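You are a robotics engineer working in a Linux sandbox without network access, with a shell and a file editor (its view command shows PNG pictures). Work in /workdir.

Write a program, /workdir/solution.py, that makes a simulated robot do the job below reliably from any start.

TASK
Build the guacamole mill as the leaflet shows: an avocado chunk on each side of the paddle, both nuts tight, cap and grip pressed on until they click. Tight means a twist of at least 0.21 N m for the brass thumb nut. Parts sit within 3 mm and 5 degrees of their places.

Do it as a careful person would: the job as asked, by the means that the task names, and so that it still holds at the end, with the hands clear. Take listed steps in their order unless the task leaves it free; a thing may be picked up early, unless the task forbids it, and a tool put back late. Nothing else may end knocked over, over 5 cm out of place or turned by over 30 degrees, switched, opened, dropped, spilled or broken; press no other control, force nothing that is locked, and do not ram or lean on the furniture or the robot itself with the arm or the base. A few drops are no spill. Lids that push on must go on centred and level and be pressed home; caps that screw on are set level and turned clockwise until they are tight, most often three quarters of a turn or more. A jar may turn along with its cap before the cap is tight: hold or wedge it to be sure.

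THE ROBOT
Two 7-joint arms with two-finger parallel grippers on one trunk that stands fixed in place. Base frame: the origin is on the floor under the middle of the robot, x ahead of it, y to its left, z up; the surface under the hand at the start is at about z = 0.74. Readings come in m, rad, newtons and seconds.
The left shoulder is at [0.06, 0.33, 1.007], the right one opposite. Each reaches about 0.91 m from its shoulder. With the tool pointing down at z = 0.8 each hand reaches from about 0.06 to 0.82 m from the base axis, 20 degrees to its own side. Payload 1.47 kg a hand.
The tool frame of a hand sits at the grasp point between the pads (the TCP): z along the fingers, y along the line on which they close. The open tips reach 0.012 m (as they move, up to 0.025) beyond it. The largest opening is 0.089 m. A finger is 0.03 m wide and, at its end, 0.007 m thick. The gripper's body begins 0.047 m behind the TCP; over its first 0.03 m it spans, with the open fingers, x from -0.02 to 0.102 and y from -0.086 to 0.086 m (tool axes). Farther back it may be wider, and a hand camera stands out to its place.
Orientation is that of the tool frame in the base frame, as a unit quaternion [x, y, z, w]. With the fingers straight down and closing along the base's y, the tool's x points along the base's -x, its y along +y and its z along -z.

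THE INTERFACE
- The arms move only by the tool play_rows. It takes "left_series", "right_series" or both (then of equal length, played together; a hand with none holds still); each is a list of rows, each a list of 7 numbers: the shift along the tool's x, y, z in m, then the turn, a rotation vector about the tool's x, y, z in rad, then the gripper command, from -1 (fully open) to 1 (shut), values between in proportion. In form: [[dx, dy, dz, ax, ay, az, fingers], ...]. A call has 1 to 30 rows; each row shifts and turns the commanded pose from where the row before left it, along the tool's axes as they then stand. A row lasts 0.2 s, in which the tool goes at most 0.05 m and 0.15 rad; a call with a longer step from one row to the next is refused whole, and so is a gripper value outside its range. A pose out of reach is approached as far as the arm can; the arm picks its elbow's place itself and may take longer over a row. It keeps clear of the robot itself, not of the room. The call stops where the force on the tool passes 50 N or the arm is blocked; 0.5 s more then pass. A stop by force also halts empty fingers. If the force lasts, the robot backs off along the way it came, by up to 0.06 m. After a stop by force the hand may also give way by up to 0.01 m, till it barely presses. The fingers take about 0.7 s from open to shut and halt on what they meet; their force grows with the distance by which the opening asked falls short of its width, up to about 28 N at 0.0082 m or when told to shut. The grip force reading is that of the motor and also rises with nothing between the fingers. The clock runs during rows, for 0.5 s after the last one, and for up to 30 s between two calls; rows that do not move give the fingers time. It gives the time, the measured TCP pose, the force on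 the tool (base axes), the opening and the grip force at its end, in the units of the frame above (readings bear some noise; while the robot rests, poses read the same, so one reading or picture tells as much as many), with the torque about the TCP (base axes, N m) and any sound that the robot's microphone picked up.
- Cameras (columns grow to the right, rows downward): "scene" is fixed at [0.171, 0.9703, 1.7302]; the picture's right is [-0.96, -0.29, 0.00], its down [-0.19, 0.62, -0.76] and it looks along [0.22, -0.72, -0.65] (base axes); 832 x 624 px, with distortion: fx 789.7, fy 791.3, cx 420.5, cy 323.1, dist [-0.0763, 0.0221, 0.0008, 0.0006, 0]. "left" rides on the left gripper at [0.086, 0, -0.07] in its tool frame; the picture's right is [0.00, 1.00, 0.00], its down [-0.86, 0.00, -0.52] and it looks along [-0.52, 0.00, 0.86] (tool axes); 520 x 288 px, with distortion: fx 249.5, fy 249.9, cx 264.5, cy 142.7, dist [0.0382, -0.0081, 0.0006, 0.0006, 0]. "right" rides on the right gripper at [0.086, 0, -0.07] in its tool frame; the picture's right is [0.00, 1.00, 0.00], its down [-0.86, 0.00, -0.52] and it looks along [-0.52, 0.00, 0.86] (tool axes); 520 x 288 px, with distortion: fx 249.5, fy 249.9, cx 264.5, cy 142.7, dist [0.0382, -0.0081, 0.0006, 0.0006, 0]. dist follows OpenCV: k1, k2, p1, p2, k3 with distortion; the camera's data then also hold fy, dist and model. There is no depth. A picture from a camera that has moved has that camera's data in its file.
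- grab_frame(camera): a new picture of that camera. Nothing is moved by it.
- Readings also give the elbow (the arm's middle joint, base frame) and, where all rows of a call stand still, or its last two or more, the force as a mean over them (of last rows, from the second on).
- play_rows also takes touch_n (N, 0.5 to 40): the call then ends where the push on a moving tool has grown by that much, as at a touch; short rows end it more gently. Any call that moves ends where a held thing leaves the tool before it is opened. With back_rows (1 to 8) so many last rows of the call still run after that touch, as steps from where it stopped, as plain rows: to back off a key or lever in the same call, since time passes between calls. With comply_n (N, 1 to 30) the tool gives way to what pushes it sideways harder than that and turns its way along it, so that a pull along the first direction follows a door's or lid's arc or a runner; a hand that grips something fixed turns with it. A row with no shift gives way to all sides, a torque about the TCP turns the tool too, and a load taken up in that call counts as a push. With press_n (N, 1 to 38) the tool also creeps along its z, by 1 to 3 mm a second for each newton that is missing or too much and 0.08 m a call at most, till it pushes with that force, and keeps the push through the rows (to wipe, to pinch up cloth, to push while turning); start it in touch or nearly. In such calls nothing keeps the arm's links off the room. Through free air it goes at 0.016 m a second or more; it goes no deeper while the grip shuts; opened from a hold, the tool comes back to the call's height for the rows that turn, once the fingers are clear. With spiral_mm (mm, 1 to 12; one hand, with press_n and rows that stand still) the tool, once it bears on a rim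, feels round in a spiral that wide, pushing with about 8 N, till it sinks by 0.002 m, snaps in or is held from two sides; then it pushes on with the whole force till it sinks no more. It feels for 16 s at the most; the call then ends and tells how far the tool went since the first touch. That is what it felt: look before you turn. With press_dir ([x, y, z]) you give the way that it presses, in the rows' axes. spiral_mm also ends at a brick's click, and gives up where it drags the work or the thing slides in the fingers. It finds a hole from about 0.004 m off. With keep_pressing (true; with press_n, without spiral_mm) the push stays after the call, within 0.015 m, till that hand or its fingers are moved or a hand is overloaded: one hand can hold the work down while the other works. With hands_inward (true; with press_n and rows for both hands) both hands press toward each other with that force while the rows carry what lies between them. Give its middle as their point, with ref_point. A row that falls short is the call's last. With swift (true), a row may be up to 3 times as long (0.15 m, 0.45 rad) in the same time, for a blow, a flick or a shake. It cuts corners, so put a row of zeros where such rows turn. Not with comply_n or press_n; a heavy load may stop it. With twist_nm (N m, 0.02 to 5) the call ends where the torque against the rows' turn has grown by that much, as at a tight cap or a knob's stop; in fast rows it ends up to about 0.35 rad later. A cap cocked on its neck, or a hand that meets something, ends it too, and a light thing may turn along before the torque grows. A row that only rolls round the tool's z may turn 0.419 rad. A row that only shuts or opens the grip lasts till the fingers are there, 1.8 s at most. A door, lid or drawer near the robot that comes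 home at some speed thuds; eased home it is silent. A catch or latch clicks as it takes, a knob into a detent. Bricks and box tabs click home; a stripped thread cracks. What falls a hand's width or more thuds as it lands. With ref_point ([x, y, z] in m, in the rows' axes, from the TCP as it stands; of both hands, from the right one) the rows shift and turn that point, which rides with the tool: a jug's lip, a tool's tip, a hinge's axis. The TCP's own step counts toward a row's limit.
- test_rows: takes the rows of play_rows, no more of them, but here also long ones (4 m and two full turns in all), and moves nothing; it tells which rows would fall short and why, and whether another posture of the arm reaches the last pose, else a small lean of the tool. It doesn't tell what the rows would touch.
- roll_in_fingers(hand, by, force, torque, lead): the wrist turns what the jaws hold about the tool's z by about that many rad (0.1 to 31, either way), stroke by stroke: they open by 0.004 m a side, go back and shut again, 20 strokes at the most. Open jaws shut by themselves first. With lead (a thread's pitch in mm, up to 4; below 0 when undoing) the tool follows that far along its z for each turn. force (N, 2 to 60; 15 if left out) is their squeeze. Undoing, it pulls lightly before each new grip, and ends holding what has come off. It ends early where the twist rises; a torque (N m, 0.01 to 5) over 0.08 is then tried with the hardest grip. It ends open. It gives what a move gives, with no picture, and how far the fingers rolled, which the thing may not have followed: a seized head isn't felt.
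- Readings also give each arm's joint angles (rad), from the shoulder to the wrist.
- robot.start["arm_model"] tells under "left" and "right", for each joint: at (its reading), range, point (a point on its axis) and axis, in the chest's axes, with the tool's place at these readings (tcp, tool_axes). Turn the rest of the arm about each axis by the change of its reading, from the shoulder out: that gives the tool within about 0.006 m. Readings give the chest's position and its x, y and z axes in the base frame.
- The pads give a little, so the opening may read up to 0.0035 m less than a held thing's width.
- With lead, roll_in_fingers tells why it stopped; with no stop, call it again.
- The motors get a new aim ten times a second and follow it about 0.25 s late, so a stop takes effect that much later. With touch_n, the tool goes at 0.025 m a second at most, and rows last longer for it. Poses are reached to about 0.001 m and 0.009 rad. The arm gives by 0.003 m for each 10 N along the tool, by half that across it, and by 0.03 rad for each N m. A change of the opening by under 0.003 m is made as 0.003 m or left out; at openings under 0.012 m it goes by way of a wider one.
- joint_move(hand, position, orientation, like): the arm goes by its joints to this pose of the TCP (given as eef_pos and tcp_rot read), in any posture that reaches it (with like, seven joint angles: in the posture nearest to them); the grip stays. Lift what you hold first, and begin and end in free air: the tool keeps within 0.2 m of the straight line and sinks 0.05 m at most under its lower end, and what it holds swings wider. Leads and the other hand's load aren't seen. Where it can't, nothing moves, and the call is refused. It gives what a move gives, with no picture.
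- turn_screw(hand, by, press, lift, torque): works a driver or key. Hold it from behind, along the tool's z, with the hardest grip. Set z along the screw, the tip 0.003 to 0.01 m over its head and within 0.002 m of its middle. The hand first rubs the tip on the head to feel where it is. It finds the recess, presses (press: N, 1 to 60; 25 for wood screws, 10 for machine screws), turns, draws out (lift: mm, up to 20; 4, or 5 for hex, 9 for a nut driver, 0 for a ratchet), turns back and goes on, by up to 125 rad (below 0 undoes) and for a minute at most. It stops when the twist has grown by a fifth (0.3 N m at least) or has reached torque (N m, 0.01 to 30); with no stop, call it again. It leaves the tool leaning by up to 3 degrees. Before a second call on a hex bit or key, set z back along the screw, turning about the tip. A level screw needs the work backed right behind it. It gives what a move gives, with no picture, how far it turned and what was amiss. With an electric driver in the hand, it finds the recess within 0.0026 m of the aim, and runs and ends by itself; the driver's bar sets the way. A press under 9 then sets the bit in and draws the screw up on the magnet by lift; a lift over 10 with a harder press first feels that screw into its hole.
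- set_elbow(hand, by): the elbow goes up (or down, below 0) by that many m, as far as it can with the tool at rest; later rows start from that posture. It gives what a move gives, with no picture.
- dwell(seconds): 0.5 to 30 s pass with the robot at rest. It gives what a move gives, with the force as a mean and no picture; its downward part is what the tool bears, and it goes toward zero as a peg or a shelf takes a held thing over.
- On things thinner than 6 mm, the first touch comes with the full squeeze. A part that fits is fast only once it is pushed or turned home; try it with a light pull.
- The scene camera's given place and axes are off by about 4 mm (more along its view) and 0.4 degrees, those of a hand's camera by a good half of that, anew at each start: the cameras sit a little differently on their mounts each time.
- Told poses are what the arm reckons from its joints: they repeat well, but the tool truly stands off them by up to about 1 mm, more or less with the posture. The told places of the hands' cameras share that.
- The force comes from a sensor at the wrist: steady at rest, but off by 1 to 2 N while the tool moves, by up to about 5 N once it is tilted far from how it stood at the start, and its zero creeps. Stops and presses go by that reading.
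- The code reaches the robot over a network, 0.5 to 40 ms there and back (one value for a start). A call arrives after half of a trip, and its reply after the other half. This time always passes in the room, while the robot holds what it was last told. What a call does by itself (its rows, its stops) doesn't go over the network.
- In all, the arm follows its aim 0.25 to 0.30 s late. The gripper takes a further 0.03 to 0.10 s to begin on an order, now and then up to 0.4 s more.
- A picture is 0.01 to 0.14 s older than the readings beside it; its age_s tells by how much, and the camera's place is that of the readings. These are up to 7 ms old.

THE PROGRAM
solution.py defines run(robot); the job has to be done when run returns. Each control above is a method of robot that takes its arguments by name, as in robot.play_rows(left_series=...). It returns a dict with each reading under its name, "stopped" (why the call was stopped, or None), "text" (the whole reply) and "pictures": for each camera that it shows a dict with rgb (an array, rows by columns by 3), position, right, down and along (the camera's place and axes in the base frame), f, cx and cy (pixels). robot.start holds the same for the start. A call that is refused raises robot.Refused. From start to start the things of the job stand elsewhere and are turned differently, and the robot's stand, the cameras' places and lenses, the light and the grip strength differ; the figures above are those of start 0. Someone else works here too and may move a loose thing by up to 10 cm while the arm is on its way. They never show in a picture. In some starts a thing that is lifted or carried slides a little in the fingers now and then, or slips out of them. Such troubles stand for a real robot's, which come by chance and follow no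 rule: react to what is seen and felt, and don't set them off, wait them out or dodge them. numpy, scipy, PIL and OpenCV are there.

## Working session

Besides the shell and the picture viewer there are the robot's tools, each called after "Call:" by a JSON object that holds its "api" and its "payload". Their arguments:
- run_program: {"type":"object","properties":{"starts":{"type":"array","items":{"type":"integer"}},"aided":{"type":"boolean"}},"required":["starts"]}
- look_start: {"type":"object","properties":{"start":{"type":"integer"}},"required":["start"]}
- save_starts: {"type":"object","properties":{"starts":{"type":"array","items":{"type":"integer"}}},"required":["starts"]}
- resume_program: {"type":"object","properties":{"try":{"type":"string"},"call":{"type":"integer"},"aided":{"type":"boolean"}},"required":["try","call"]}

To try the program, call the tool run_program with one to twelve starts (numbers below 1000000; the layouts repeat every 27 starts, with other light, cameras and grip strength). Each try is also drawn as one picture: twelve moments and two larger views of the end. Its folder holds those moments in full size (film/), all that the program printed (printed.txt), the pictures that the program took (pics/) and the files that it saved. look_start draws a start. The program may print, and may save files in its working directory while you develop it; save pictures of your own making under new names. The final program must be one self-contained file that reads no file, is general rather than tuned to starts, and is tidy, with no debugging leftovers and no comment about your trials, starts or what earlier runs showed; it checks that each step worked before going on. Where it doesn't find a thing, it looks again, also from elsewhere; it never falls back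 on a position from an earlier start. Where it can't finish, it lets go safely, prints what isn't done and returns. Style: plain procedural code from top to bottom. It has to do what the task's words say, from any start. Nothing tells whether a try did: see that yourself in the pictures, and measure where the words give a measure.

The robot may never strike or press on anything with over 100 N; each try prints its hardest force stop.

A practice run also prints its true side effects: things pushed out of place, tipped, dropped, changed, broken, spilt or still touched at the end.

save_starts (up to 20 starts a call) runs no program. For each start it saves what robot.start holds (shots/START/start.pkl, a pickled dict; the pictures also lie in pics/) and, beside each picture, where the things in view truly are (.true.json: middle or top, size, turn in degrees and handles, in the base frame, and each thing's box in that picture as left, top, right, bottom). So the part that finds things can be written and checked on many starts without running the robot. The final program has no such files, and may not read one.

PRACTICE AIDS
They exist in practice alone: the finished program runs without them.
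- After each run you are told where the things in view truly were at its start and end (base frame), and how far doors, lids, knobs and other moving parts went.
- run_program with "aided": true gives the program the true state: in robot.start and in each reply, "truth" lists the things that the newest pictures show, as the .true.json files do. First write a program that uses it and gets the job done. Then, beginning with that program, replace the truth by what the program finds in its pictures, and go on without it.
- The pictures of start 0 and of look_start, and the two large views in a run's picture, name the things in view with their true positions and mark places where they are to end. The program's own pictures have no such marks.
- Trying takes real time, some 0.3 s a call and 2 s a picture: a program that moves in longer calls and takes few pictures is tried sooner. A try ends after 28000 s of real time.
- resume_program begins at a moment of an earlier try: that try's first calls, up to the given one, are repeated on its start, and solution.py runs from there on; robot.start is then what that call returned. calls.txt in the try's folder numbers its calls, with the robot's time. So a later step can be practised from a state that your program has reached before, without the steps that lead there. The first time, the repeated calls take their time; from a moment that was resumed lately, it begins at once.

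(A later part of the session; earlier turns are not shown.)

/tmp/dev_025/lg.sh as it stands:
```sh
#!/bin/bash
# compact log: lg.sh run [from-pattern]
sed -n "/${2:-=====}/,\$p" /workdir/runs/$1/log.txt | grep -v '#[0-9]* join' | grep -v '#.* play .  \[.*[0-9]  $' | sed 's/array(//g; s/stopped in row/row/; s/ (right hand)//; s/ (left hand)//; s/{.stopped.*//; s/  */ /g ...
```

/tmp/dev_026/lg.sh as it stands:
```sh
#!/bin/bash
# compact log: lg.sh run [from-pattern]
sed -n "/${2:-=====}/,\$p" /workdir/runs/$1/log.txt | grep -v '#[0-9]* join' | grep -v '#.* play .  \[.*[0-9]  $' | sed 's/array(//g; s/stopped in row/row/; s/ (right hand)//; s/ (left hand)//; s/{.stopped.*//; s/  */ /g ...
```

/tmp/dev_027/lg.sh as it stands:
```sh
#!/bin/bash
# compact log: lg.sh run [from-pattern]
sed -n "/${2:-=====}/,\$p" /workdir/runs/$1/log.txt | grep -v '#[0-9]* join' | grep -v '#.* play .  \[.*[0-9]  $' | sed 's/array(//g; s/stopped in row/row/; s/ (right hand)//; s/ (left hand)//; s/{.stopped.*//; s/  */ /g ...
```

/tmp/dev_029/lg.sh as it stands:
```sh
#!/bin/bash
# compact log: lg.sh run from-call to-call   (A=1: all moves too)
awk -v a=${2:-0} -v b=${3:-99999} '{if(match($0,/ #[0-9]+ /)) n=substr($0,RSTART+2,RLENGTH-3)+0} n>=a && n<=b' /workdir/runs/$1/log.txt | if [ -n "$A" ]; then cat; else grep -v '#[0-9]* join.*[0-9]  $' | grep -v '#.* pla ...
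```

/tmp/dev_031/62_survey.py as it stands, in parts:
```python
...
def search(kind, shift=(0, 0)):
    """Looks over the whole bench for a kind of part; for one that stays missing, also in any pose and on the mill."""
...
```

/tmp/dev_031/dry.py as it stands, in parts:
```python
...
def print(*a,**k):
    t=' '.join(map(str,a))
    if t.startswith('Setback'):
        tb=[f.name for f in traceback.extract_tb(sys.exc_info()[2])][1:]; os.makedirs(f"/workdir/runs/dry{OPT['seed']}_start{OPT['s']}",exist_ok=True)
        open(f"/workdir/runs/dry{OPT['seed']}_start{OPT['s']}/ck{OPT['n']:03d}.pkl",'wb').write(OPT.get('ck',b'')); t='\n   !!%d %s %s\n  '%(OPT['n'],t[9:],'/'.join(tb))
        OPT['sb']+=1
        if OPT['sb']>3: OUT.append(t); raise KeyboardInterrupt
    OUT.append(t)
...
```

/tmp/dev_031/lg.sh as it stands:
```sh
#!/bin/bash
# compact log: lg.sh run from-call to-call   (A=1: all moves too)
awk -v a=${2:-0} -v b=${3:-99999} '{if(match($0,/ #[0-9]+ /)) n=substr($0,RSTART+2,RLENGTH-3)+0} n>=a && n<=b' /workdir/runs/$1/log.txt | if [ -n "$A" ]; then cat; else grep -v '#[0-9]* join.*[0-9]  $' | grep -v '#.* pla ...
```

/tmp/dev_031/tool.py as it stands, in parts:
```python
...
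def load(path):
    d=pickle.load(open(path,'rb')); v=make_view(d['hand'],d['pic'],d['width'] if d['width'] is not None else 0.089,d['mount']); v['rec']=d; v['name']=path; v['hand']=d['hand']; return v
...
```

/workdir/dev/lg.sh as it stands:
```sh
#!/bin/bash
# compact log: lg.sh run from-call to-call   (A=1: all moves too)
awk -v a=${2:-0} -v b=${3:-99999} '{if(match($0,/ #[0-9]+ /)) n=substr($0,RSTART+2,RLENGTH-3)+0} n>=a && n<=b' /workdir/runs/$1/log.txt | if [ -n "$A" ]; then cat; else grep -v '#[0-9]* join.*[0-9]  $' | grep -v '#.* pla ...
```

```bash
cd /workdir; cat > /tmp/tr.py <<'E'
import pickle,sys,glob,re
def tr(run,a,b,names):
    for f in sorted(glob.glob(f'/workdir/runs/{run}/v*.pkl'),key=lambda f:int(re.search(r'v(\d+)\.',f)[1])):
        n=int(re.search(r'v(\d+)\.',f)[1])
        if a<=n<=b:
            d=pickle.load(open(f,'rb'))
            print(n,d['hand'][0],' | '.join('%s %s t%s y%s'%(t['name'].split()[-1],t['centre'],t.get('tilt'),t['yaw']) for t in d['truth'] or [] if any(k in t['name'] for k in names)))
if __name__=='__main__': tr(sys.argv[1],int(sys.argv[2]),int(sys.argv[3]),sys.argv[4:])
E
python3 /tmp/tr.py 031_start277 405 550 paddle bridge sieve base | cut -c1-260; python3 /tmp/tr.py 031_start286 505 700 paddle bridge sieve base | cut -c1-260; python3 - <<'E'
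import pickle
d=pickle.load(open('/workdir/runs/031_start277/v418.pkl','rb'))
print([t for t in d['truth'] if 'paddle' in t['name']])
E
```

```text
409 r base [0.615, -0.05, 0.852] t0 y-90.0 | disc [0.616, -0.051, 0.856] t0 y-87.0 | paddle [0.617, -0.051, 0.914] t0 y-90.0 | bridge [0.595, -0.308, 0.759] t0 y-180.0
419 r base [0.615, -0.05, 0.852] t0 y-90.0 | disc [0.616, -0.051, 0.856] t0 y-87.0 | paddle [0.617, -0.051, 0.914] t0 y-90.0 | bridge [0.595, -0.308, 0.759] t0 y-180.0
422 r base [0.615, -0.05, 0.852] t0 y-90.0 | disc [0.616, -0.051, 0.856] t0 y-87.0 | paddle [0.617, -0.051, 0.914] t0 y-90.0 | bridge [0.595, -0.308, 0.759] t0 y-180.0
426 r base [0.615, -0.05, 0.852] t0 y-90.0 | disc [0.616, -0.051, 0.856] t0 y-87.0 | paddle [0.617, -0.051, 0.914] t0 y-90.0 | bridge [0.595, -0.308, 0.759] t0 y-180.0
431 r base [0.615, -0.05, 0.852] t0 y-90.0 | disc [0.616, -0.051, 0.856] t0 y-87.0 | paddle [0.617, -0.051, 0.914] t0 y-90.0 | bridge [0.595, -0.308, 0.759] t0 y-180.0
437 r base [0.615, -0.05, 0.852] t0 y-90.0 | disc [0.616, -0.051, 0.856] t0 y-87.0 | paddle [0.617, -0.051, 0.914] t0 y-90.0 | bridge [0.616, -0.052, 1.003] t0 y-90.0
493 r base [0.615, -0.05, 0.852] t0 y-90.0 | disc [0.617, -0.052, 0.856] t0 y-87.0 | paddle [0.619, -0.052, 0.914] t2 y-90.0 | bridge [0.619, -0.054, 0.963] t1 y-89.0
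494 l base [0.615, -0.05, 0.852] t0 y-90.0 | disc [0.617, -0.052, 0.856] t0 y-87.0 | paddle [0.619, -0.052, 0.914] t2 y-90.0 | bridge [0.619, -0.054, 0.963] t1 y-89.0
496 r base [0.615, -0.05, 0.852] t0 y-90.0 | disc [0.616, -0.052, 0.856] t0 y-87.0 | bridge [0.618, -0.055, 0.996] t1 y-89.0
508 r base [0.615, -0.05, 0.852] t0 y-90.0 | disc [0.616, -0.052, 0.856] t0 y-87.0 | bridge [0.595, -0.308, 0.759] t0 y-180.0
511 r base [0.615, -0.05, 0.852] t0 y-90.0 | disc [0.616, -0.052, 0.856] t0 y-87.0 | bridge [0.595, -0.308, 0.759] t0 y-180.0
514 r base [0.615, -0.05, 0.852] t0 y-90.0 | disc [0.616, -0.052, 0.856] t0 y-87.0 | paddle [0.616, -0.052, 0.914] t0 y-90.0 | bridge [0.595, -0.308, 0.759] t0 y-180.0
519 r base [0.615, -0.05, 0.852] t0 y-90.0 | disc [0.616, -0.052, 0.856] t0 y-87.0 | bridge [0.595, -0.308, 0.759] t0 y-180.0
524 r base [0.615, -0.05, 0.852] t0 y-90.0 | disc [0.616, -0.052, 0.856] t0 y-87.0 | bridge [0.594, -0.308, 0.759] t0 y-180.0
530 r base [0.615, -0.05, 0.852] t0 y-90.0 | disc [0.616, -0.052, 0.856] t0 y-87.0 | bridge [0.616, -0.053, 1.003] t0 y-90.0
549 r base [0.615, -0.05, 0.852] t0 y-90.0 | disc [0.616, -0.052, 0.856] t0 y-87.0 | paddle [0.616, -0.052, 0.914] t0 y-90.0 | bridge [0.615, -0.051, 0.928] t0 y-89.0
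515 r base [0.566, -0.05, 0.852] t0 y-90.0 | disc [0.566, -0.053, 0.856] t0 y-98.0 | paddle [0.567, -0.053, 0.914] t0 y-90.0 | bridge [0.545, -0.31, 0.759] t0 y-180.0
518 r base [0.566, -0.05, 0.852] t0 y-90.0 | disc [0.566, -0.053, 0.856] t0 y-98.0 | paddle [0.567, -0.053, 0.914] t0 y-90.0 | bridge [0.545, -0.31, 0.759] t0 y-180.0
521 r base [0.566, -0.05, 0.852] t0 y-90.0 | disc [0.566, -0.053, 0.856] t0 y-98.0 | paddle [0.567, -0.053, 0.914] t0 y-90.0 | bridge [0.545, -0.31, 0.759] t0 y-180.0
526 r base [0.566, -0.05, 0.852] t0 y-90.0 | disc [0.566, -0.053, 0.856] t0 y-98.0 | paddle [0.567, -0.053, 0.914] t0 y-90.0 | bridge [0.545, -0.31, 0.759] t0 y-180.0
531 r base [0.566, -0.05, 0.852] t0 y-90.0 | disc [0.566, -0.053, 0.856] t0 y-98.0 | paddle [0.567, -0.053, 0.914] t0 y-90.0 | bridge [0.545, -0.311, 0.759] t0 y-180.0
537 r base [0.566, -0.05, 0.852] t0 y-90.0 | disc [0.566, -0.053, 0.856] t0 y-98.0 | paddle [0.567, -0.053, 0.914] t0 y-90.0 | bridge [0.567, -0.054, 1.004] t0 y-90.0
593 r base [0.566, -0.05, 0.852] t0 y-90.0 | disc [0.567, -0.053, 0.856] t0 y-98.0 | paddle [0.568, -0.052, 0.914] t1 y-90.0 | bridge [0.571, -0.053, 0.963] t1 y-89.0
594 l base [0.566, -0.05, 0.852] t0 y-90.0 | disc [0.567, -0.053, 0.856] t0 y-98.0 | paddle [0.568, -0.052, 0.914] t1 y-90.0 | bridge [0.571, -0.053, 0.963] t1 y-89.0
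596 r base [0.566, -0.05, 0.852] t0 y-90.0 | disc [0.567, -0.053, 0.856] t0 y-98.0 | paddle [0.567, -0.053, 0.914] t0 y-90.0 | bridge [0.569, -0.053, 0.995] t0 y-89.0
608 r base [0.566, -0.05, 0.852] t0 y-90.0 | disc [0.567, -0.053, 0.856] t0 y-98.0 | paddle [0.567, -0.053, 0.914] t0 y-90.0 | bridge [0.544, -0.311, 0.759] t0 y-179.0
611 r base [0.566, -0.05, 0.852] t0 y-90.0 | disc [0.567, -0.053, 0.856] t0 y-98.0 | paddle [0.567, -0.053, 0.914] t0 y-90.0 | bridge [0.544, -0.311, 0.759] t0 y-179.0
614 r base [0.566, -0.05, 0.852] t0 y-90.0 | disc [0.567, -0.053, 0.856] t0 y-98.0 | paddle [0.567, -0.053, 0.914] t0 y-90.0 | bridge [0.544, -0.311, 0.759] t0 y-179.0
619 r base [0.566, -0.05, 0.852] t0 y-90.0 | disc [0.567, -0.053, 0.856] t0 y-98.0 | paddle [0.567, -0.053, 0.914] t0 y-90.0 | bridge [0.544, -0.311, 0.759] t0 y-179.0
624 r base [0.566, -0.05, 0.852] t0 y-90.0 | disc [0.567, -0.053, 0.856] t0 y-98.0 | paddle [0.567, -0.053, 0.914] t0 y-90.0 | bridge [0.544, -0.312, 0.759] t0 y-179.0
630 r base [0.566, -0.05, 0.852] t0 y-90.0 | disc [0.567, -0.053, 0.856] t0 y-98.0 | paddle [0.567, -0.053, 0.914] t0 y-90.0 | bridge [0.568, -0.054, 1.004] t0 y-90.0
631 r base [0.566, -0.05, 0.852] t0 y-90.0 | disc [0.567, -0.053, 0.856] t0 y-98.0 | paddle [0.567, -0.053, 0.914] t0 y-90.0 | bridge [0.568, -0.055, 1.003] t0 y-90.0
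632 l base [0.566, -0.05, 0.852] t0 y-90.0 | disc [0.567, -0.053, 0.856] t0 y-98.0 | paddle [0.567, -0.053, 0.914] t0 y-90.0 | bridge [0.568, -0.055, 1.003] t0 y-90.0
633 r base [0.566, -0.05, 0.852] t0 y-90.0 | disc [0.567, -0.053, 0.856] t0 y-98.0 | paddle [0.567, -0.053, 0.914] t0 y-90.0 | bridge [0.568, -0.055, 1.003] t0 y-90.0
644 r base [0.566, -0.05, 0.852] t0 y-90.0 | disc [0.567, -0.053, 0.856] t0 y-98.0 | paddle [0.567, -0.053, 0.914] t0 y-90.0 | bridge [0.545, -0.312, 0.759] t0 y-179.0
647 r base [0.566, -0.05, 0.852] t0 y-90.0 | disc [0.567, -0.053, 0.856] t0 y-98.0 | paddle [0.567, -0.053, 0.914] t0 y-90.0 | bridge [0.545, -0.312, 0.759] t0 y-179.0
650 r base [0.566, -0.05, 0.852] t0 y-90.0 | disc [0.567, -0.053, 0.856] t0 y-98.0 | paddle [0.567, -0.053, 0.914] t0 y-90.0 | bridge [0.545, -0.312, 0.759] t0 y-179.0
655 r base [0.566, -0.05, 0.852] t0 y-90.0 | disc [0.567, -0.053, 0.856] t0 y-98.0 | paddle [0.567, -0.053, 0.914] t0 y-90.0 | bridge [0.545, -0.312, 0.759] t0 y-179.0
660 r base [0.566, -0.05, 0.852] t0 y-90.0 | disc [0.567, -0.053, 0.856] t0 y-98.0 | paddle [0.567, -0.053, 0.914] t0 y-90.0 | bridge [0.545, -0.312, 0.759] t0 y-179.0
666 r base [0.566, -0.05, 0.852] t0 y-90.0 | disc [0.567, -0.053, 0.856] t0 y-98.0 | paddle [0.567, -0.053, 0.914] t0 y-90.0 | bridge [0.568, -0.054, 1.004] t0 y-90.0
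688 r base [0.566, -0.05, 0.852] t0 y-90.0 | disc [0.567, -0.053, 0.856] t0 y-98.0 | paddle [0.567, -0.052, 0.914] t1 y-90.0 | bridge [0.567, -0.051, 0.928] t0 y-90.0
690 r base [0.566, -0.05, 0.852] t0 y-90.0 | disc [0.567, -0.053, 0.856] t0 y-98.0 | paddle [0.567, -0.052, 0.914] t1 y-90.0 | bridge [0.567, -0.051, 0.928] t0 y-90.0
692 r base [0.566, -0.05, 0.852] t0 y-90.0 | disc [0.567, -0.053, 0.856] t0 y-98.0 | paddle [0.567, -0.052, 0.914] t1 y-90.0 | bridge [0.567, -0.051, 0.928] t0 y-90.0
695 r base [0.566, -0.05, 0.852] t0 y-90.0 | disc [0.567, -0.053, 0.856] t0 y-98.0 | paddle [0.567, -0.052, 0.914] t1 y-90.0 | bridge [0.567, -0.051, 0.928] t0 y-90.0
700 r base [0.566, -0.05, 0.852] t0 y-90.0 | disc [0.567, -0.053, 0.856] t0 y-98.0 | paddle [0.567, -0.052, 0.914] t1 y-90.0 | bridge [0.567, -0.051, 0.928] t0 y-90.0Traceback (most recent call last):
  File "<stdin>", line 2, in <module>
FileNotFoundError: [Errno 2] No such file or directory: '/workdir/runs/031_start277/v418.pkl'
```

```bash
cd /workdir; python3 /tmp/tr.py 031_start271 395 440 bridge base | cut -c1-200; A=1 W=170 dev/lg.sh 031_start271 403 440
```

```text
403 r base [0.564, -0.042, 0.852] t0 y-91.0 | bridge [0.68, -0.523, 0.747] t0 y180.0
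405 r base [0.564, -0.042, 0.852] t0 y-91.0 | bridge [0.68, -0.523, 0.747] t0 y180.0
408 r base [0.564, -0.042, 0.852] t0 y-91.0 | bridge [0.68, -0.523, 0.747] t0 y180.0
413 r base [0.564, -0.042, 0.852] t0 y-91.0 | bridge [0.68, -0.523, 0.747] t0 y180.0
418 r base [0.547, -0.031, 0.852] t0 y-81.0 | bridge [0.567, -0.037, 1.001] t13 y-90.0
419 r base [0.547, -0.031, 0.852] t0 y-81.0 | bridge [0.567, -0.037, 1.001] t13 y-90.0
420 l base [0.547, -0.031, 0.852] t0 y-81.0 | bridge [0.567, -0.037, 1.001] t13 y-90.0
421 r base [0.547, -0.031, 0.852] t0 y-81.0 | bridge [0.567, -0.037, 1.001] t13 y-90.0
433 r base [0.547, -0.031, 0.852] t0 y-81.0 | bridge [0.688, -0.523, 0.747] t0 y-179.0
435 r base [0.547, -0.031, 0.852] t0 y-81.0 | bridge [0.688, -0.523, 0.747] t0 y-179.0
438 r base [0.547, -0.031, 0.852] t0 y-81.0 | bridge [0.688, -0.523, 0.747] t0 y-179.0
440 r base [0.547, -0.031, 0.852] t0 y-81.0 | bridge [0.688, -0.523, 0.747] t0 y-179.0
 707.1 #403 look right
 707.1 measure deck 0.94 [ 0.5648 -0.0424 0.8493] [ 0. -0.0001 0. ] 179.3
 707.1 measure paddle 0.96 [ 0.5669 -0.0436 0.8503] [ 0. 0.0002 -0. ] -1.2
 707.1 measure short spacer 0.47 [0.565 0.0497 0.8613] [ 0.0001 -0.0002 0. ] 44.3
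 707.1 measure short spacer 0.69 [ 0.5636 -0.1333 0.8612] [ 0.0003 0.0009 -0. ] 14.3
 707.1 off short spacer 0.0011 0.0
 707.1 ===== bridge checkpoint 403
 709.4 #404 join r [ 0.6478 -0.5038 0.9326] F [-0.7, 0.0, 0.6] T [0.03, -0.05, 0.05] w 0.0285 0.0 
 709.4 #405 look right
 709.4 close look bridge [(0.83, [ 0.6805, -0.5232, 0.747 ]), 0)]
 709.4 way round bridge [ 0.6805 -0.5232 0.747 ] 0 [-0.0001 -0. 1. ] 90 None
 709.4 plan right 1.56 0.041999999999999996 tool lean 0
 712.2 #406 join r [ 0.6804 -0.5237 0.8278] F [-0.6, -0.2, 1.0] T [0.06, -0.07, 0.02] w 0.0285 0.0 
 713.2 #407 play r [ 0.6804 -0.5232 0.8271] F [-0.5, 0.4, 0.7] T [-0.04, -0.08, 0.02] w 0.0417 0.1 
 713.2 #408 look right
 713.2 hover bridge 0.93 [ 0.0001 0.0004 -0. ] 0
 714.2 #409 play r [ 0.6799 -0.5226 0.8123] F [-0.4, 0.2, 0.7] T [0.0, -0.07, 0.01] w 0.0417 0.1 
 716.2 #410 play r {'touch_n': 4} [ 0.68 -0.5227 0.7864] F [-0.4, -0.1, 0.5] T [0.02, -0.06, 0.02] w 0.0417 0.0 
 718.1 #411 play r {'touch_n': 4} [ 0.6803 -0.5229 0.7665] F [-0.5, 0.2, 0.8] T [-0.01, -0.07, 0.01] w 0.0417 0.0 
 719.3 #412 play r [ 0.6802 -0.5229 0.7665] F [-0.6, 0.2, 0.6] T [-0.01, -0.11, 0.01] w 0.03 27.7 
 719.3 #413 look right
 719.3 in hand 0.72 [-0. -0.0001 0.0004] [0. 0.1 0. ] [0.67]
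 720.7 #414 play r [ 0.6802 -0.5229 0.7786] F [-0.4, 0.2, -0.2] T [-0.02, -0.06, 0.01] w 0.03 27.8 
 722.2 #415 play r [ 0.6802 -0.5225 0.8262] F [-0.5, 0.0, -0.5] T [0.01, -0.07, 0.01] w 0.03 28.0 
 724.1 #416 join r [ 0.5654 -0.0412 1.0482] F [-0.7, 0.9, 0.1] T [-0.06, -0.04, 0.03] w 0.0303 28.0 
 725.0 #417 play r [ 0.5674 -0.0441 1.0224] F [-0.3, -0.1, -0.3] T [0.02, -0.04, 0.02] w 0.0303 27.5 
 725.0 #418 look right
 725.0 in hand 0.19 [ 0.0001 0.0002 -0.0004] [-0. -0.9 -0.7] [0.12 0.03 0.02 0.02 0.11]
 725.0 SETBACK the bridge does not sit in the fingers as it should 
 725.0 #419 look right
 725.0 #420 look left
 725.0 #421 look right
 725.0 in hand 0.26 [ 0.0001 -0. -0. ] [ 0. -0.7 -0.5] [ 0.18 0.02 0.02 -0. 0.13]
 727.4 #422 join r [ 0.6796 -0.5237 0.9769] F [-0.4, -0.2, -0.3] T [0.04, -0.05, 0.01] w 0.0303 28.3 
 734.0 #423 play r {'touch_n': 8} [ 0.6801 -0.5226 0.8328] F [-0.4, 0.0, 0.0] T [0.01, -0.05, 0.01] w 0.03 28.1 
 734.7 #424 play r {'touch_n': 8} [ 0.6804 -0.5225 0.828 ] F [-0.3, 0.2, 0.0] T [-0.01, -0.03, 0.01] w 0.03 28.1 
 736.3 #425 play r [ 0.68 -0.5223 0.7927] F [-0.7, 0.2, -0.5] T [-0.01, -0.1, 0.01] w 0.03 27.4 
 739.0 #426 play r {'touch_n': 4} [ 0.6806 -0.5225 0.7676] F [0.5, 0.0, 2.3] T [0.0, -0.33, -0.02] w 0.03 27.5 
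 739.0 height 0.0007 [0.0011 0.0002] False
 740.0 #427 play r [ 0.68 -0.5226 0.7659] F [-0.4, -0.1, 0.5] T [0.02, -0.07, 0.01] w 0.0375 0.1 
 741.5 #428 play r [ 0.6801 -0.5227 0.7865] F [-0.8, 0.2, 0.1] T [-0.02, -0.1, 0.01] w 0.0375 0.0 
 742.7 #429 play r [ 0.68 -0.5225 0.8254] F [-0.9, 0.4, -0.1] T [-0.02, -0.11, 0.02] w 0.0375 0.1 
 742.7 ===== bridge checkpoint 429
 745.4 #430 play r [ 0.6806 -0.5226 1.0505] F [-0.5, -0.1, 0.6] T [0.02, -0.07, 0.02] w 0.0375 0.2 
 747.1 #431 join r [ 0.649 -0.5038 1.1324] F [-0.1, 0.3, 0.2] T [-0.03, 0.0, -0.01] w 0.0375 0.1 
 749.1 #432 play r [ 0.6495 -0.504 0.9326] F [-0.5, 0.0, 0.5] T [0.04, -0.02, 0.03] w 0.0375 0.1 
 749.1 #433 look right
 749.1 close look bridge [(0.85, [ 0.6885, -0.5221, 0.747 ]), 0)]
 752.4 #434 join r [ 0.7219 -0.4636 0.9075] F [-0.2, -0.4, 0.5] T [0.08, -0.04, 0.02] w 0.0375 0.1 
 752.4 #435 look right
 752.4 close look bridge [(0.89, [ 0.6886, -0.5223, 0.7477]), 0)]
 752.4 to beat 0.85
 752.4 way round bridge [ 0.6886 -0.5223 0.7477] 0 [-0.0004 -0.0002 1. ] 91 None
 752.4 plan right 3.06 0.041999999999999996 tool lean 0
 755.1 #436 play r [ 0.722 -0.4634 0.9836] F [-0.2, 0.5, 1.1] T [-0.04, -0.02, 0.01] w 0.0375 0.1 
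 758.3 #437 join r [ 0.5266 -0.0421 1.0244] F [-0.3, -0.2, 0.5] T [0.05, 0.02, 0.02] w 0.0375 0.0 
 758.3 #438 look right
 758.3 measure deck 0.14 [ 0.5615 -0.039 0.8493] [-0.0033 0.0034 -0. ] 179.1
 759.7 #439 join r [ 0.5274 -0.042 1.1248] F [0.0, -0.1, 0.5] T [0.03, 0.04, 0.02] w 0.0375 0.0 
 759.7 #440 look right
 759.7 mill again 0.82 [-0.0178 0.0116 0. ] -171.1
```

```bash
cd /workdir/dev; wc -l *.py; cat 10_head.py 20_camera.py 30_arms.py
```

```text
   100 10_head.py
   123 20_camera.py
   156 30_arms.py
   123 40_parts.py
   343 50_seeing.py
   193 60_routes.py
   133 62_survey.py
   110 64_grips.py
   143 66_seats.py
   603 70_steps.py
   161 75_job.py
     8 addbat.py
    29 bench.py
    48 dbg.py
   115 dry.py
    15 e1.py
    52 e2.py
    16 e3.py
    18 e4.py
    32 e5.py
    80 fingers.py
    16 geo.py
    40 kin.py
    43 lib0.py
    27 lib1.py
    11 mont.py
    12 moved.py
    42 plantest.py
     2 sub.py
    29 t1.py
    21 t2.py
    21 t3.py
   125 tool.py
    60 x_drop.py
    10 x_survey.py
    10 z.py
  3070 total
"""Builds the guacamole mill in the leaflet's order, by sight and by touch."""

import collections
import functools

import cv2
import numpy as np
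from scipy.spatial import ConvexHull, cKDTree
from scipy.spatial.transform import Rotation

MM = 0.001
X, Y, Z = np.eye(3)
HANDS = ('right', 'left')
SHOULDERS = {'right': (0.06, -0.33), 'left': (0.06, 0.33)}
STATE = {}


class Setback(Exception):
    """A step did not go as planned."""


# ---------------------------------------------------------------- geometry

def unit(v):
    return np.asarray(v, float) / max(np.linalg.norm(v), 1e-12)


def turn(vector):
    """Rotation matrix of a rotation vector."""
    return cv2.Rodrigues(np.array(vector, float))[0]


def turn_of(matrix):
    """Rotation vector of a rotation matrix."""
    return Rotation.from_matrix(matrix[:3, :3]).as_rotvec()


def frame(place=(0, 0, 0), axes=None):
    pose = np.eye(4)
    pose[:3, 3] = place
    if axes is not None:
        pose[:3, :3] = axes
    return pose


def inverse(pose):
    return np.linalg.inv(pose)


def apply(pose, points):
    return np.asarray(points, float) @ pose[:3, :3].T + pose[:3, 3]


def shifted(pose, by):
    return frame(pose[:3, 3] + by, pose[:3, :3])


def swing(start, end):
    """The smallest rotation that takes one direction to another."""
    start, end = unit(start), unit(end)
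    axis = np.cross(start, end)
    if np.linalg.norm(axis) < 1e-9:
        axis = np.cross(start, X if abs(start[0]) < 0.9 else Y)
    return turn(unit(axis) * np.arccos(np.clip(start @ end, -1, 1)))


def lean_of(pose):
    """Angle between a thing's own z and the vertical, in degrees."""
    return np.degrees(np.arccos(np.clip(pose[2, 2], -1, 1)))


def heading_of(pose):
    level = swing(pose[:3, 2], Z) @ pose[:3, :3]
    return np.arctan2(level[1, 0], level[0, 0])


def wrap(angle, period=2 * np.pi):
    return (angle + period / 2) % period - period / 2


def circle(radius, z, x=0.0, y=0.0):
    count = int(np.clip(1300 * radius, 16, 72))
    angle = (np.arange(count) + 0.5) * 2 * np.pi / count
    return np.c_[x + radius * np.cos(angle), y + radius * np.sin(angle), np.full(count, float(z))]


def lathe(*profile, x=0.0, y=0.0):
    """Points on a turned shape, from (radius, height) pairs; all in mm."""
    rings = [np.linspace(a, b, int(np.hypot(*np.subtract(a, b)) / 5) + 2) for a, b in zip(profile, profile[1:])]
    return np.vstack([circle(radius * MM, z * MM, x * MM, y * MM) for radius, z in np.vstack(rings or profile)])


def slab(width, length, low, high, corner=0.0, y=0.0, spacing=5):
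    """Points in a plate with rounded corners and its length along y; all in mm."""
    grid = np.meshgrid(*[np.linspace(a, b, int((b - a) / spacing) + 2) for a, b in
                         ((-width / 2, width / 2), (-length / 2, length / 2), (low, high))])
    points = np.stack(grid, -1).reshape(-1, 3)
    beyond = points - np.clip(points, *np.outer([-1, 1], [width / 2 - corner, length / 2 - corner, np.inf]))
    points -= beyond * np.maximum(0, 1 - corner / (np.linalg.norm(beyond, axis=1)[:, None] + 1e-9))
    return (points + Y * y) * MM

# ---------------------------------------------------------------- the hand cameras

CAMERA_DIP = 0.5435
CAMERA_MOUNT = frame([0.086, 0, -0.07], turn(-Y * CAMERA_DIP) @ turn(Z * np.pi / 2))
FULL_OPENING = 0.089
# Straight stretches of the outline of one fully open finger, in the tool's axes.
FINGER_EDGES = MM * np.array([
    [[15.0, -51.6, 11.54], [15.0, -47.6, 11.54]], [[9.0, -44.4, 11.15], [-11.0, -44.4, 11.09]],
    [[-13.88, -44.4, 7.0], [-13.99, -44.4, -12.0]], [[15.0, -52.3, -1.0], [15.0, -52.3, 8.0]],
    [[15.0, -53.28, -22.0], [15.0, -53.23, -8.0]]])


def tip_reach(opening):
    """How far the finger tips reach beyond the TCP at an opening."""
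    return np.sqrt(0.055 ** 2 - (opening / 2 - 0.009) ** 2) - 0.0305


def make_view(hand, picture, opening, mount):
    """A picture freed of its distortion, with the poses of its tool and its camera."""
    lens = np.array([[picture['f'], 0, picture['cx']], [0, picture['fy'], picture['cy']], [0, 0, 1]])
    maps = cv2.initUndistortRectifyMap(lens, np.array(picture['dist'], float), None, lens,
                                       picture['rgb'].shape[1::-1], cv2.CV_32FC1)
    image = cv2.remap(picture['rgb'].astype(np.float32), *maps, cv2.INTER_CUBIC, borderMode=cv2.BORDER_REPLICATE)
    axes = Rotation.from_matrix(np.array([picture['right'], picture['down'], picture['along']]).T).as_matrix()
    tool = frame(picture['position'], axes) @ inverse(CAMERA_MOUNT)
    return {'image': cv2.GaussianBlur(np.maximum(image, 0), (0, 0), 0.7), 'lens': lens, 'tool': tool,
            'eye': tool @ mount, 'hand': hand, 'opening': opening, 'maps': {}}


def project(view, points):
    local = (np.asarray(points, float) - view['eye'][:3, 3]) @ view['eye'][:3, :3]
    return local[..., :2] / np.maximum(local[..., 2:], 0.01) * np.diag(view['lens'])[:2] + view['lens'][:2, 2]


def rays(view, pixels):
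    flat = (np.asarray(pixels, float) - view['lens'][:2, 2]) / np.diag(view['lens'])[:2]
    return np.concatenate([flat, np.ones_like(flat[..., :1])], -1) @ view['eye'][:3, :3].T


def on_level(view, pixels, z):
    """Where the rays of pixels meet the level plane at height z."""
    way = rays(view, pixels)
    return view['eye'][:3, 3] + way * (z - view['eye'][2, 3]) / np.minimum(way[..., 2:], -1e-6)


def sample(image, pixels):
    pixels = np.asarray(pixels, np.float32)
    return cv2.remap(image, pixels[..., 0], pixels[..., 1], cv2.INTER_LINEAR, borderMode=cv2.BORDER_REPLICATE)


def visible(view, points, margin=1.2 * MM):
    """Which points lie inside the picture and not behind a finger."""
    pixels = project(view, points)
    height, width = view['image'].shape[:2]
    seen = (pixels > 5).all(1) & (pixels < [width - 6, height - 6]).all(1)
    to_tool = inverse(view['tool'])
    eye = apply(to_tool, view['eye'][:3, 3])
    way = apply(to_tool, points) - eye + 1e-9
    for low, high in finger_boxes(view['opening']):
        a, b = (low - margin - eye) / way, (high + margin - eye) / way
        enter, leave = np.minimum(a, b).max(1), np.maximum(a, b).min(1)
        seen &= (enter > leave) | (enter > 1)
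    return seen


def finger_boxes(opening):
    """Both fingers as boxes (low corner, high corner) in the tool's axes."""
    half, tip = opening / 2, tip_reach(opening)
    one = np.array([[[-0.015, half, tip - 0.011], [0.015, half + 0.0075, tip]],
                    [[-0.016, half, tip - 0.045], [0.016, half + 0.0135, tip - 0.011]],
                    [[-0.013, half - 0.001, -0.06], [0.013, half + 0.028, tip - 0.041]]])
    return np.concatenate([one, np.sort(one * [1, -1, 1], axis=1)])


def find_edges(view, pixels, normals, reach, likeness):
    """Along each outward normal: the offset of the edge at which likeness falls, and its strength."""
    steps = np.arange(-reach - 3, reach + 3.01, 0.5)
    line = pixels[:, None] + steps[None, :, None] * normals[:, None]
    colour = sample(view['image'], line)
    slope = np.linalg.norm(colour[:, 3:] - colour[:, :-3], axis=2)
    like = sample(likeness, line)
    fall = np.maximum(like[:, :-7] - like[:, 7:], 0)
    slope, middle = slope[:, 2:-2], steps[:-7] + 1.75
    peak = np.zeros(slope.shape, bool)
    peak[:, 1:-1] = (slope[:, 1:-1] >= slope[:, :-2]) & (slope[:, 1:-1] >= slope[:, 2:])
    score = peak * fall * np.minimum(slope / 10, 1) * np.exp(-0.5 * (middle / (reach + 1)) ** 2)
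    best, row = np.clip(score.argmax(1), 1, slope.shape[1] - 2), np.arange(len(pixels))
    before, at, after = slope[row, best - 1], slope[row, best], slope[row, best + 1]
    fine = np.clip((before - after) / (2 * (before - 2 * at + after) - 1e-6), -0.5, 0.5)
    return middle[best] + 0.5 * fine, score[row, best]


def edge_rows(view, spots, pixels, normals, reach, likeness):
    """For spots on an outline: their place, their edge's offset for a shift along each axis, its offset and strength."""
    slopes = [((project(view, spots + 1e-4 * axis) - pixels) * normals).sum(1) / 1e-4 for axis in np.eye(3)]
    return np.c_[spots, np.transpose(slopes), np.transpose(find_edges(view, pixels, normals, reach, likeness))]


def finger_rows(view, reach):
    """The edge rows of the fully open fingers."""
    ends = apply(view['tool'], np.concatenate([FINGER_EDGES, FINGER_EDGES[:, ::-1] * [1, -1, 1]]))
    spots = np.linspace(ends[:, 0], ends[:, 1], 8).reshape(-1, 3)
    pixels = project(view, spots)
    normals = (project(view, spots + 0.01 * np.tile(ends[:, 1] - ends[:, 0], (8, 1))) - pixels)[:, ::-1] * [1, -1]
    normals /= np.linalg.norm(normals, axis=1)[:, None]
    return edge_rows(view, spots, pixels, normals, reach, -np.log(view['image'].mean(2) + 10))


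def effect_on(rows, centre, axes):
    """How the offsets of edge rows change with a shift along some axes and a turn about them."""
    return np.c_[rows[:, 3:6] @ axes, np.cross(rows[:, :3] - centre, rows[:, 3:6]) @ axes]


def robust_step(change, offsets, weights, spread, so_far, reach):
    """Least squares step that explains the edge offsets, with strays weighed down and a prior."""
    step = np.zeros(len(spread))
    for scale in np.maximum([reach / 2, reach / 4, reach / 8, reach / 8], 0.4):
        weight = weights / (1 + ((offsets - change @ step) / scale) ** 2) ** 1.5 / 0.3 ** 2
        normal = change.T @ (change * weight[:, None]) + np.diag(spread ** -2.0)
        step = np.linalg.solve(normal, change.T @ (weight * offsets) - so_far / spread ** 2)
    return step, offsets - change @ step



# ---------------------------------------------------------------- the arms

def command(name, **arguments):
    """Calls one of the robot's controls and keeps its readings."""
    try:
        reply = getattr(STATE['robot'], name)(**arguments)
    except STATE['robot'].Refused as refusal:
        raise Setback(f'the robot refused a call: {refusal}') from refusal
    STATE['readings'].update(reply)
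    STATE['heard'] += reply.get('heard') or ''
    return reply


def reading(hand, name):
    return np.array(STATE['readings'][f'{hand}_{name}'], float)


def tool_pose(hand):
    return frame(reading(hand, 'eef_pos'), Rotation.from_quat(reading(hand, 'tcp_rot')).as_matrix())


def pointing_down(heading, pitch=0.0):
    """Tool axes with the camera toward a heading; a pitch tips the fingers to the camera's side."""
    return turn(Z * heading) @ np.diag([1.0, -1, -1]) @ turn(Y * pitch)


def arm_frames(hand, angles):
    """For rows of joint angles: the tool's poses, and each joint's point and axis."""
    model = {key: np.array(value, float) for key, value in STATE['robot'].start['arm_model'][hand].items()}
    axes = np.tile(np.eye(3), (len(angles), 1, 1))
    shift = np.tile(np.array(STATE['robot'].start['chest position'], float), (len(angles), 1))
    points, directions = [], []
    for point, axis, change in zip(model['point'], model['axis'], (angles - model['at']).T):
        points.append(axes @ point + shift)
        directions.append(axes @ axis)
        axes = axes @ Rotation.from_rotvec(np.outer(change, unit(axis))).as_matrix()
        shift = points[-1] - axes @ point
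    poses = np.tile(np.eye(4), (len(angles), 1, 1))
    poses[:, :3, :3], poses[:, :3, 3] = axes @ model['tool_axes'].T, axes @ model['tcp'] + shift
    return poses, np.stack(points, 1), np.stack(directions, 1)


def postures(hand, goals, near=None):
    """Joint angles, with the elbow up, for many tool poses, and which of them the arm takes with ease."""
    goals = np.array(goals)
    angles = np.zeros((len(goals), 7)) + ([0, 0, 0, 2, 0, 1.2, 0] if near is None else near)
    if near is None:
        outward = goals[:, :3, 3] - [*SHOULDERS[hand], 0]
        level = goals[:, 2, 2] > -0.1
        angles[level, 4] = 2 * np.sign(np.cross(outward, goals[:, :3, 2])[level, 2]) * (1 if hand == 'right' else -1)
    for count in range(40):
        poses, points, axes = arm_frames(hand, angles)
        twist = Rotation.from_matrix(goals[:, :3, :3] @ poses[:, :3, :3].transpose(0, 2, 1)).as_rotvec()
        miss = np.hstack([goals[:, :3, 3] - poses[:, :3, 3], 0.3 * twist])
        effect = np.concatenate([np.cross(axes, poses[:, None, :3, 3] - points), 0.3 * axes], 2)
        effect[:, 2] = 0
        if count < 6 and near is None:
            effect[:, 4] = 0
        pull = np.linalg.solve(effect.transpose(0, 2, 1) @ effect + 2e-4 * np.eye(6), miss[..., None])
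        step = (effect @ pull)[..., 0]
        angles += step / np.maximum(1, np.abs(step / [0.4, 0.4, 1, 0.4, 0.3, 0.4, 1.5]).max(1))[:, None]
        if count > 6 and np.abs(step).max() < 1e-3:
            break
    if near is None:
        angles[:, 6] = wrap(angles[:, 6])
    low, high = np.array([-2.0, -1.8, -3, 0.12, -2.8, -0.5, -3.25]), np.array([2.0, 1.8, 3, 3.1, 2.8, 2.9, 3.25])
    ease = np.linalg.svd(effect, compute_uv=False)[:, 5]
    good = (np.linalg.norm(miss, axis=1) < MM) & (angles > low).all(1) & (angles < high).all(1)
    return angles, good & (ease > np.where(angles[:, 3] < 0.8, 0.018, 0.028))


def rows_between(start, end, fingers, stride):
    way, spin = end[:3, 3] - start[:3, 3], turn_of(inverse(start) @ end)
    count = int(max(1, np.ceil(np.linalg.norm(way) / stride), np.ceil(np.linalg.norm(spin) / 0.1)))
    return [[*(way / count @ start[:3, :3] @ turn(spin * row / count)).tolist(), *(spin / count).tolist(), fingers]
            for row in range(count)]


def play(hand, rows, **options):
    """Plays rows; returns why they were stopped, or None."""
    for first in range(0, len(rows), 30):
        stopped = command('play_rows', **{f'{hand}_series': rows[first:first + 30]}, **options)['stopped']
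        if stopped:
            return stopped
    return None


def note_aim(hand, goal, stopped):
    """Keeps the commanded pose, from which the next rows count."""
    astray = np.linalg.norm(tool_pose(hand)[:3, 3] - goal[:3, 3]) > 0.01
    STATE['aim'][hand] = tool_pose(hand) if stopped or astray else goal


def move(hand, *goals, stride=0.025, **options):
    """Takes the tool in straight lines through some poses; returns why it was stopped, or None."""
    path = [STATE['aim'][hand], *goals]
    stopped = play(hand, [row for start, end in zip(path, goals)
                          for row in rows_between(start, end, STATE['fingers'][hand], stride)], **options)
    note_aim(hand, goals[-1], stopped)
    return stopped


def go(hand, *goals, **options):
    """A move through free air."""
    stopped = move(hand, *goals, **options)
    if stopped:
        raise Setback(f'the {hand} hand was {stopped}')


def lift(hand, height, stride=0.015):
    go(hand, shifted(STATE['aim'][hand], Z * height), stride=stride)


def stand_still(hand, rows=2, **options):
    """Plays rows that do not move the tool, for what the options do."""
    reply = command('play_rows', **{f'{hand}_series': [[0, 0, 0, 0, 0, 0, STATE['fingers'][hand]]] * rows}, **options)
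    STATE['aim'][hand] = tool_pose(hand) if options else STATE['aim'][hand]
    return reply


def set_opening(hand, opening):
    fingers = float(np.clip(1 - 2 * opening / FULL_OPENING, -1, 1))
    if fingers != STATE['fingers'][hand]:
        STATE['fingers'][hand] = fingers
        stand_still(hand, 1)


def swing_to(hand, goal, angles):
    """Takes the tool to a pose by the arm's joints, or, where that is refused, by rows along the same way."""
    try:
        stopped = command('joint_move', hand=hand, position=goal[:3, 3].tolist(),
                          orientation=Rotation.from_matrix(goal[:3, :3]).as_quat().tolist(),
                          like=np.clip(angles, -2.95, [3.1] * 6 + [2.95]).tolist())['stopped']
        note_aim(hand, goal, stopped)
    except Setback:
        now = reading(hand, 'joint angles')
        path = arm_frames(hand, np.linspace(now, angles, int(np.abs(angles - now).max() / 0.09) + 2))[0]
        stopped = move(hand, *path[1:-1], goal) or STATE['aim'][hand] is not goal and 'short of its goal'
    if stopped:
        raise Setback(f'the {hand} hand was {stopped}')


def look(hand):
    picture = command('grab_frame', camera=hand)['pictures'][hand]
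    return make_view(hand, picture, float(reading(hand, 'width')), STATE['mount'][hand])


def get_ready(robot):
    STATE.update(robot=robot, readings=dict(robot.start), aim={}, fingers={}, mount={}, wood={}, parts=[], battens=[],
                 held=None, plan=None, heard='', failed=collections.Counter())
    STATE['least gap'] = 1.5 * MM
    for hand in HANDS:
        STATE['aim'][hand], STATE['fingers'][hand] = tool_pose(hand), -1.0
        STATE['mount'][hand] = calibrate([make_view(hand, robot.start['pictures'][hand], FULL_OPENING, CAMERA_MOUNT)])
```

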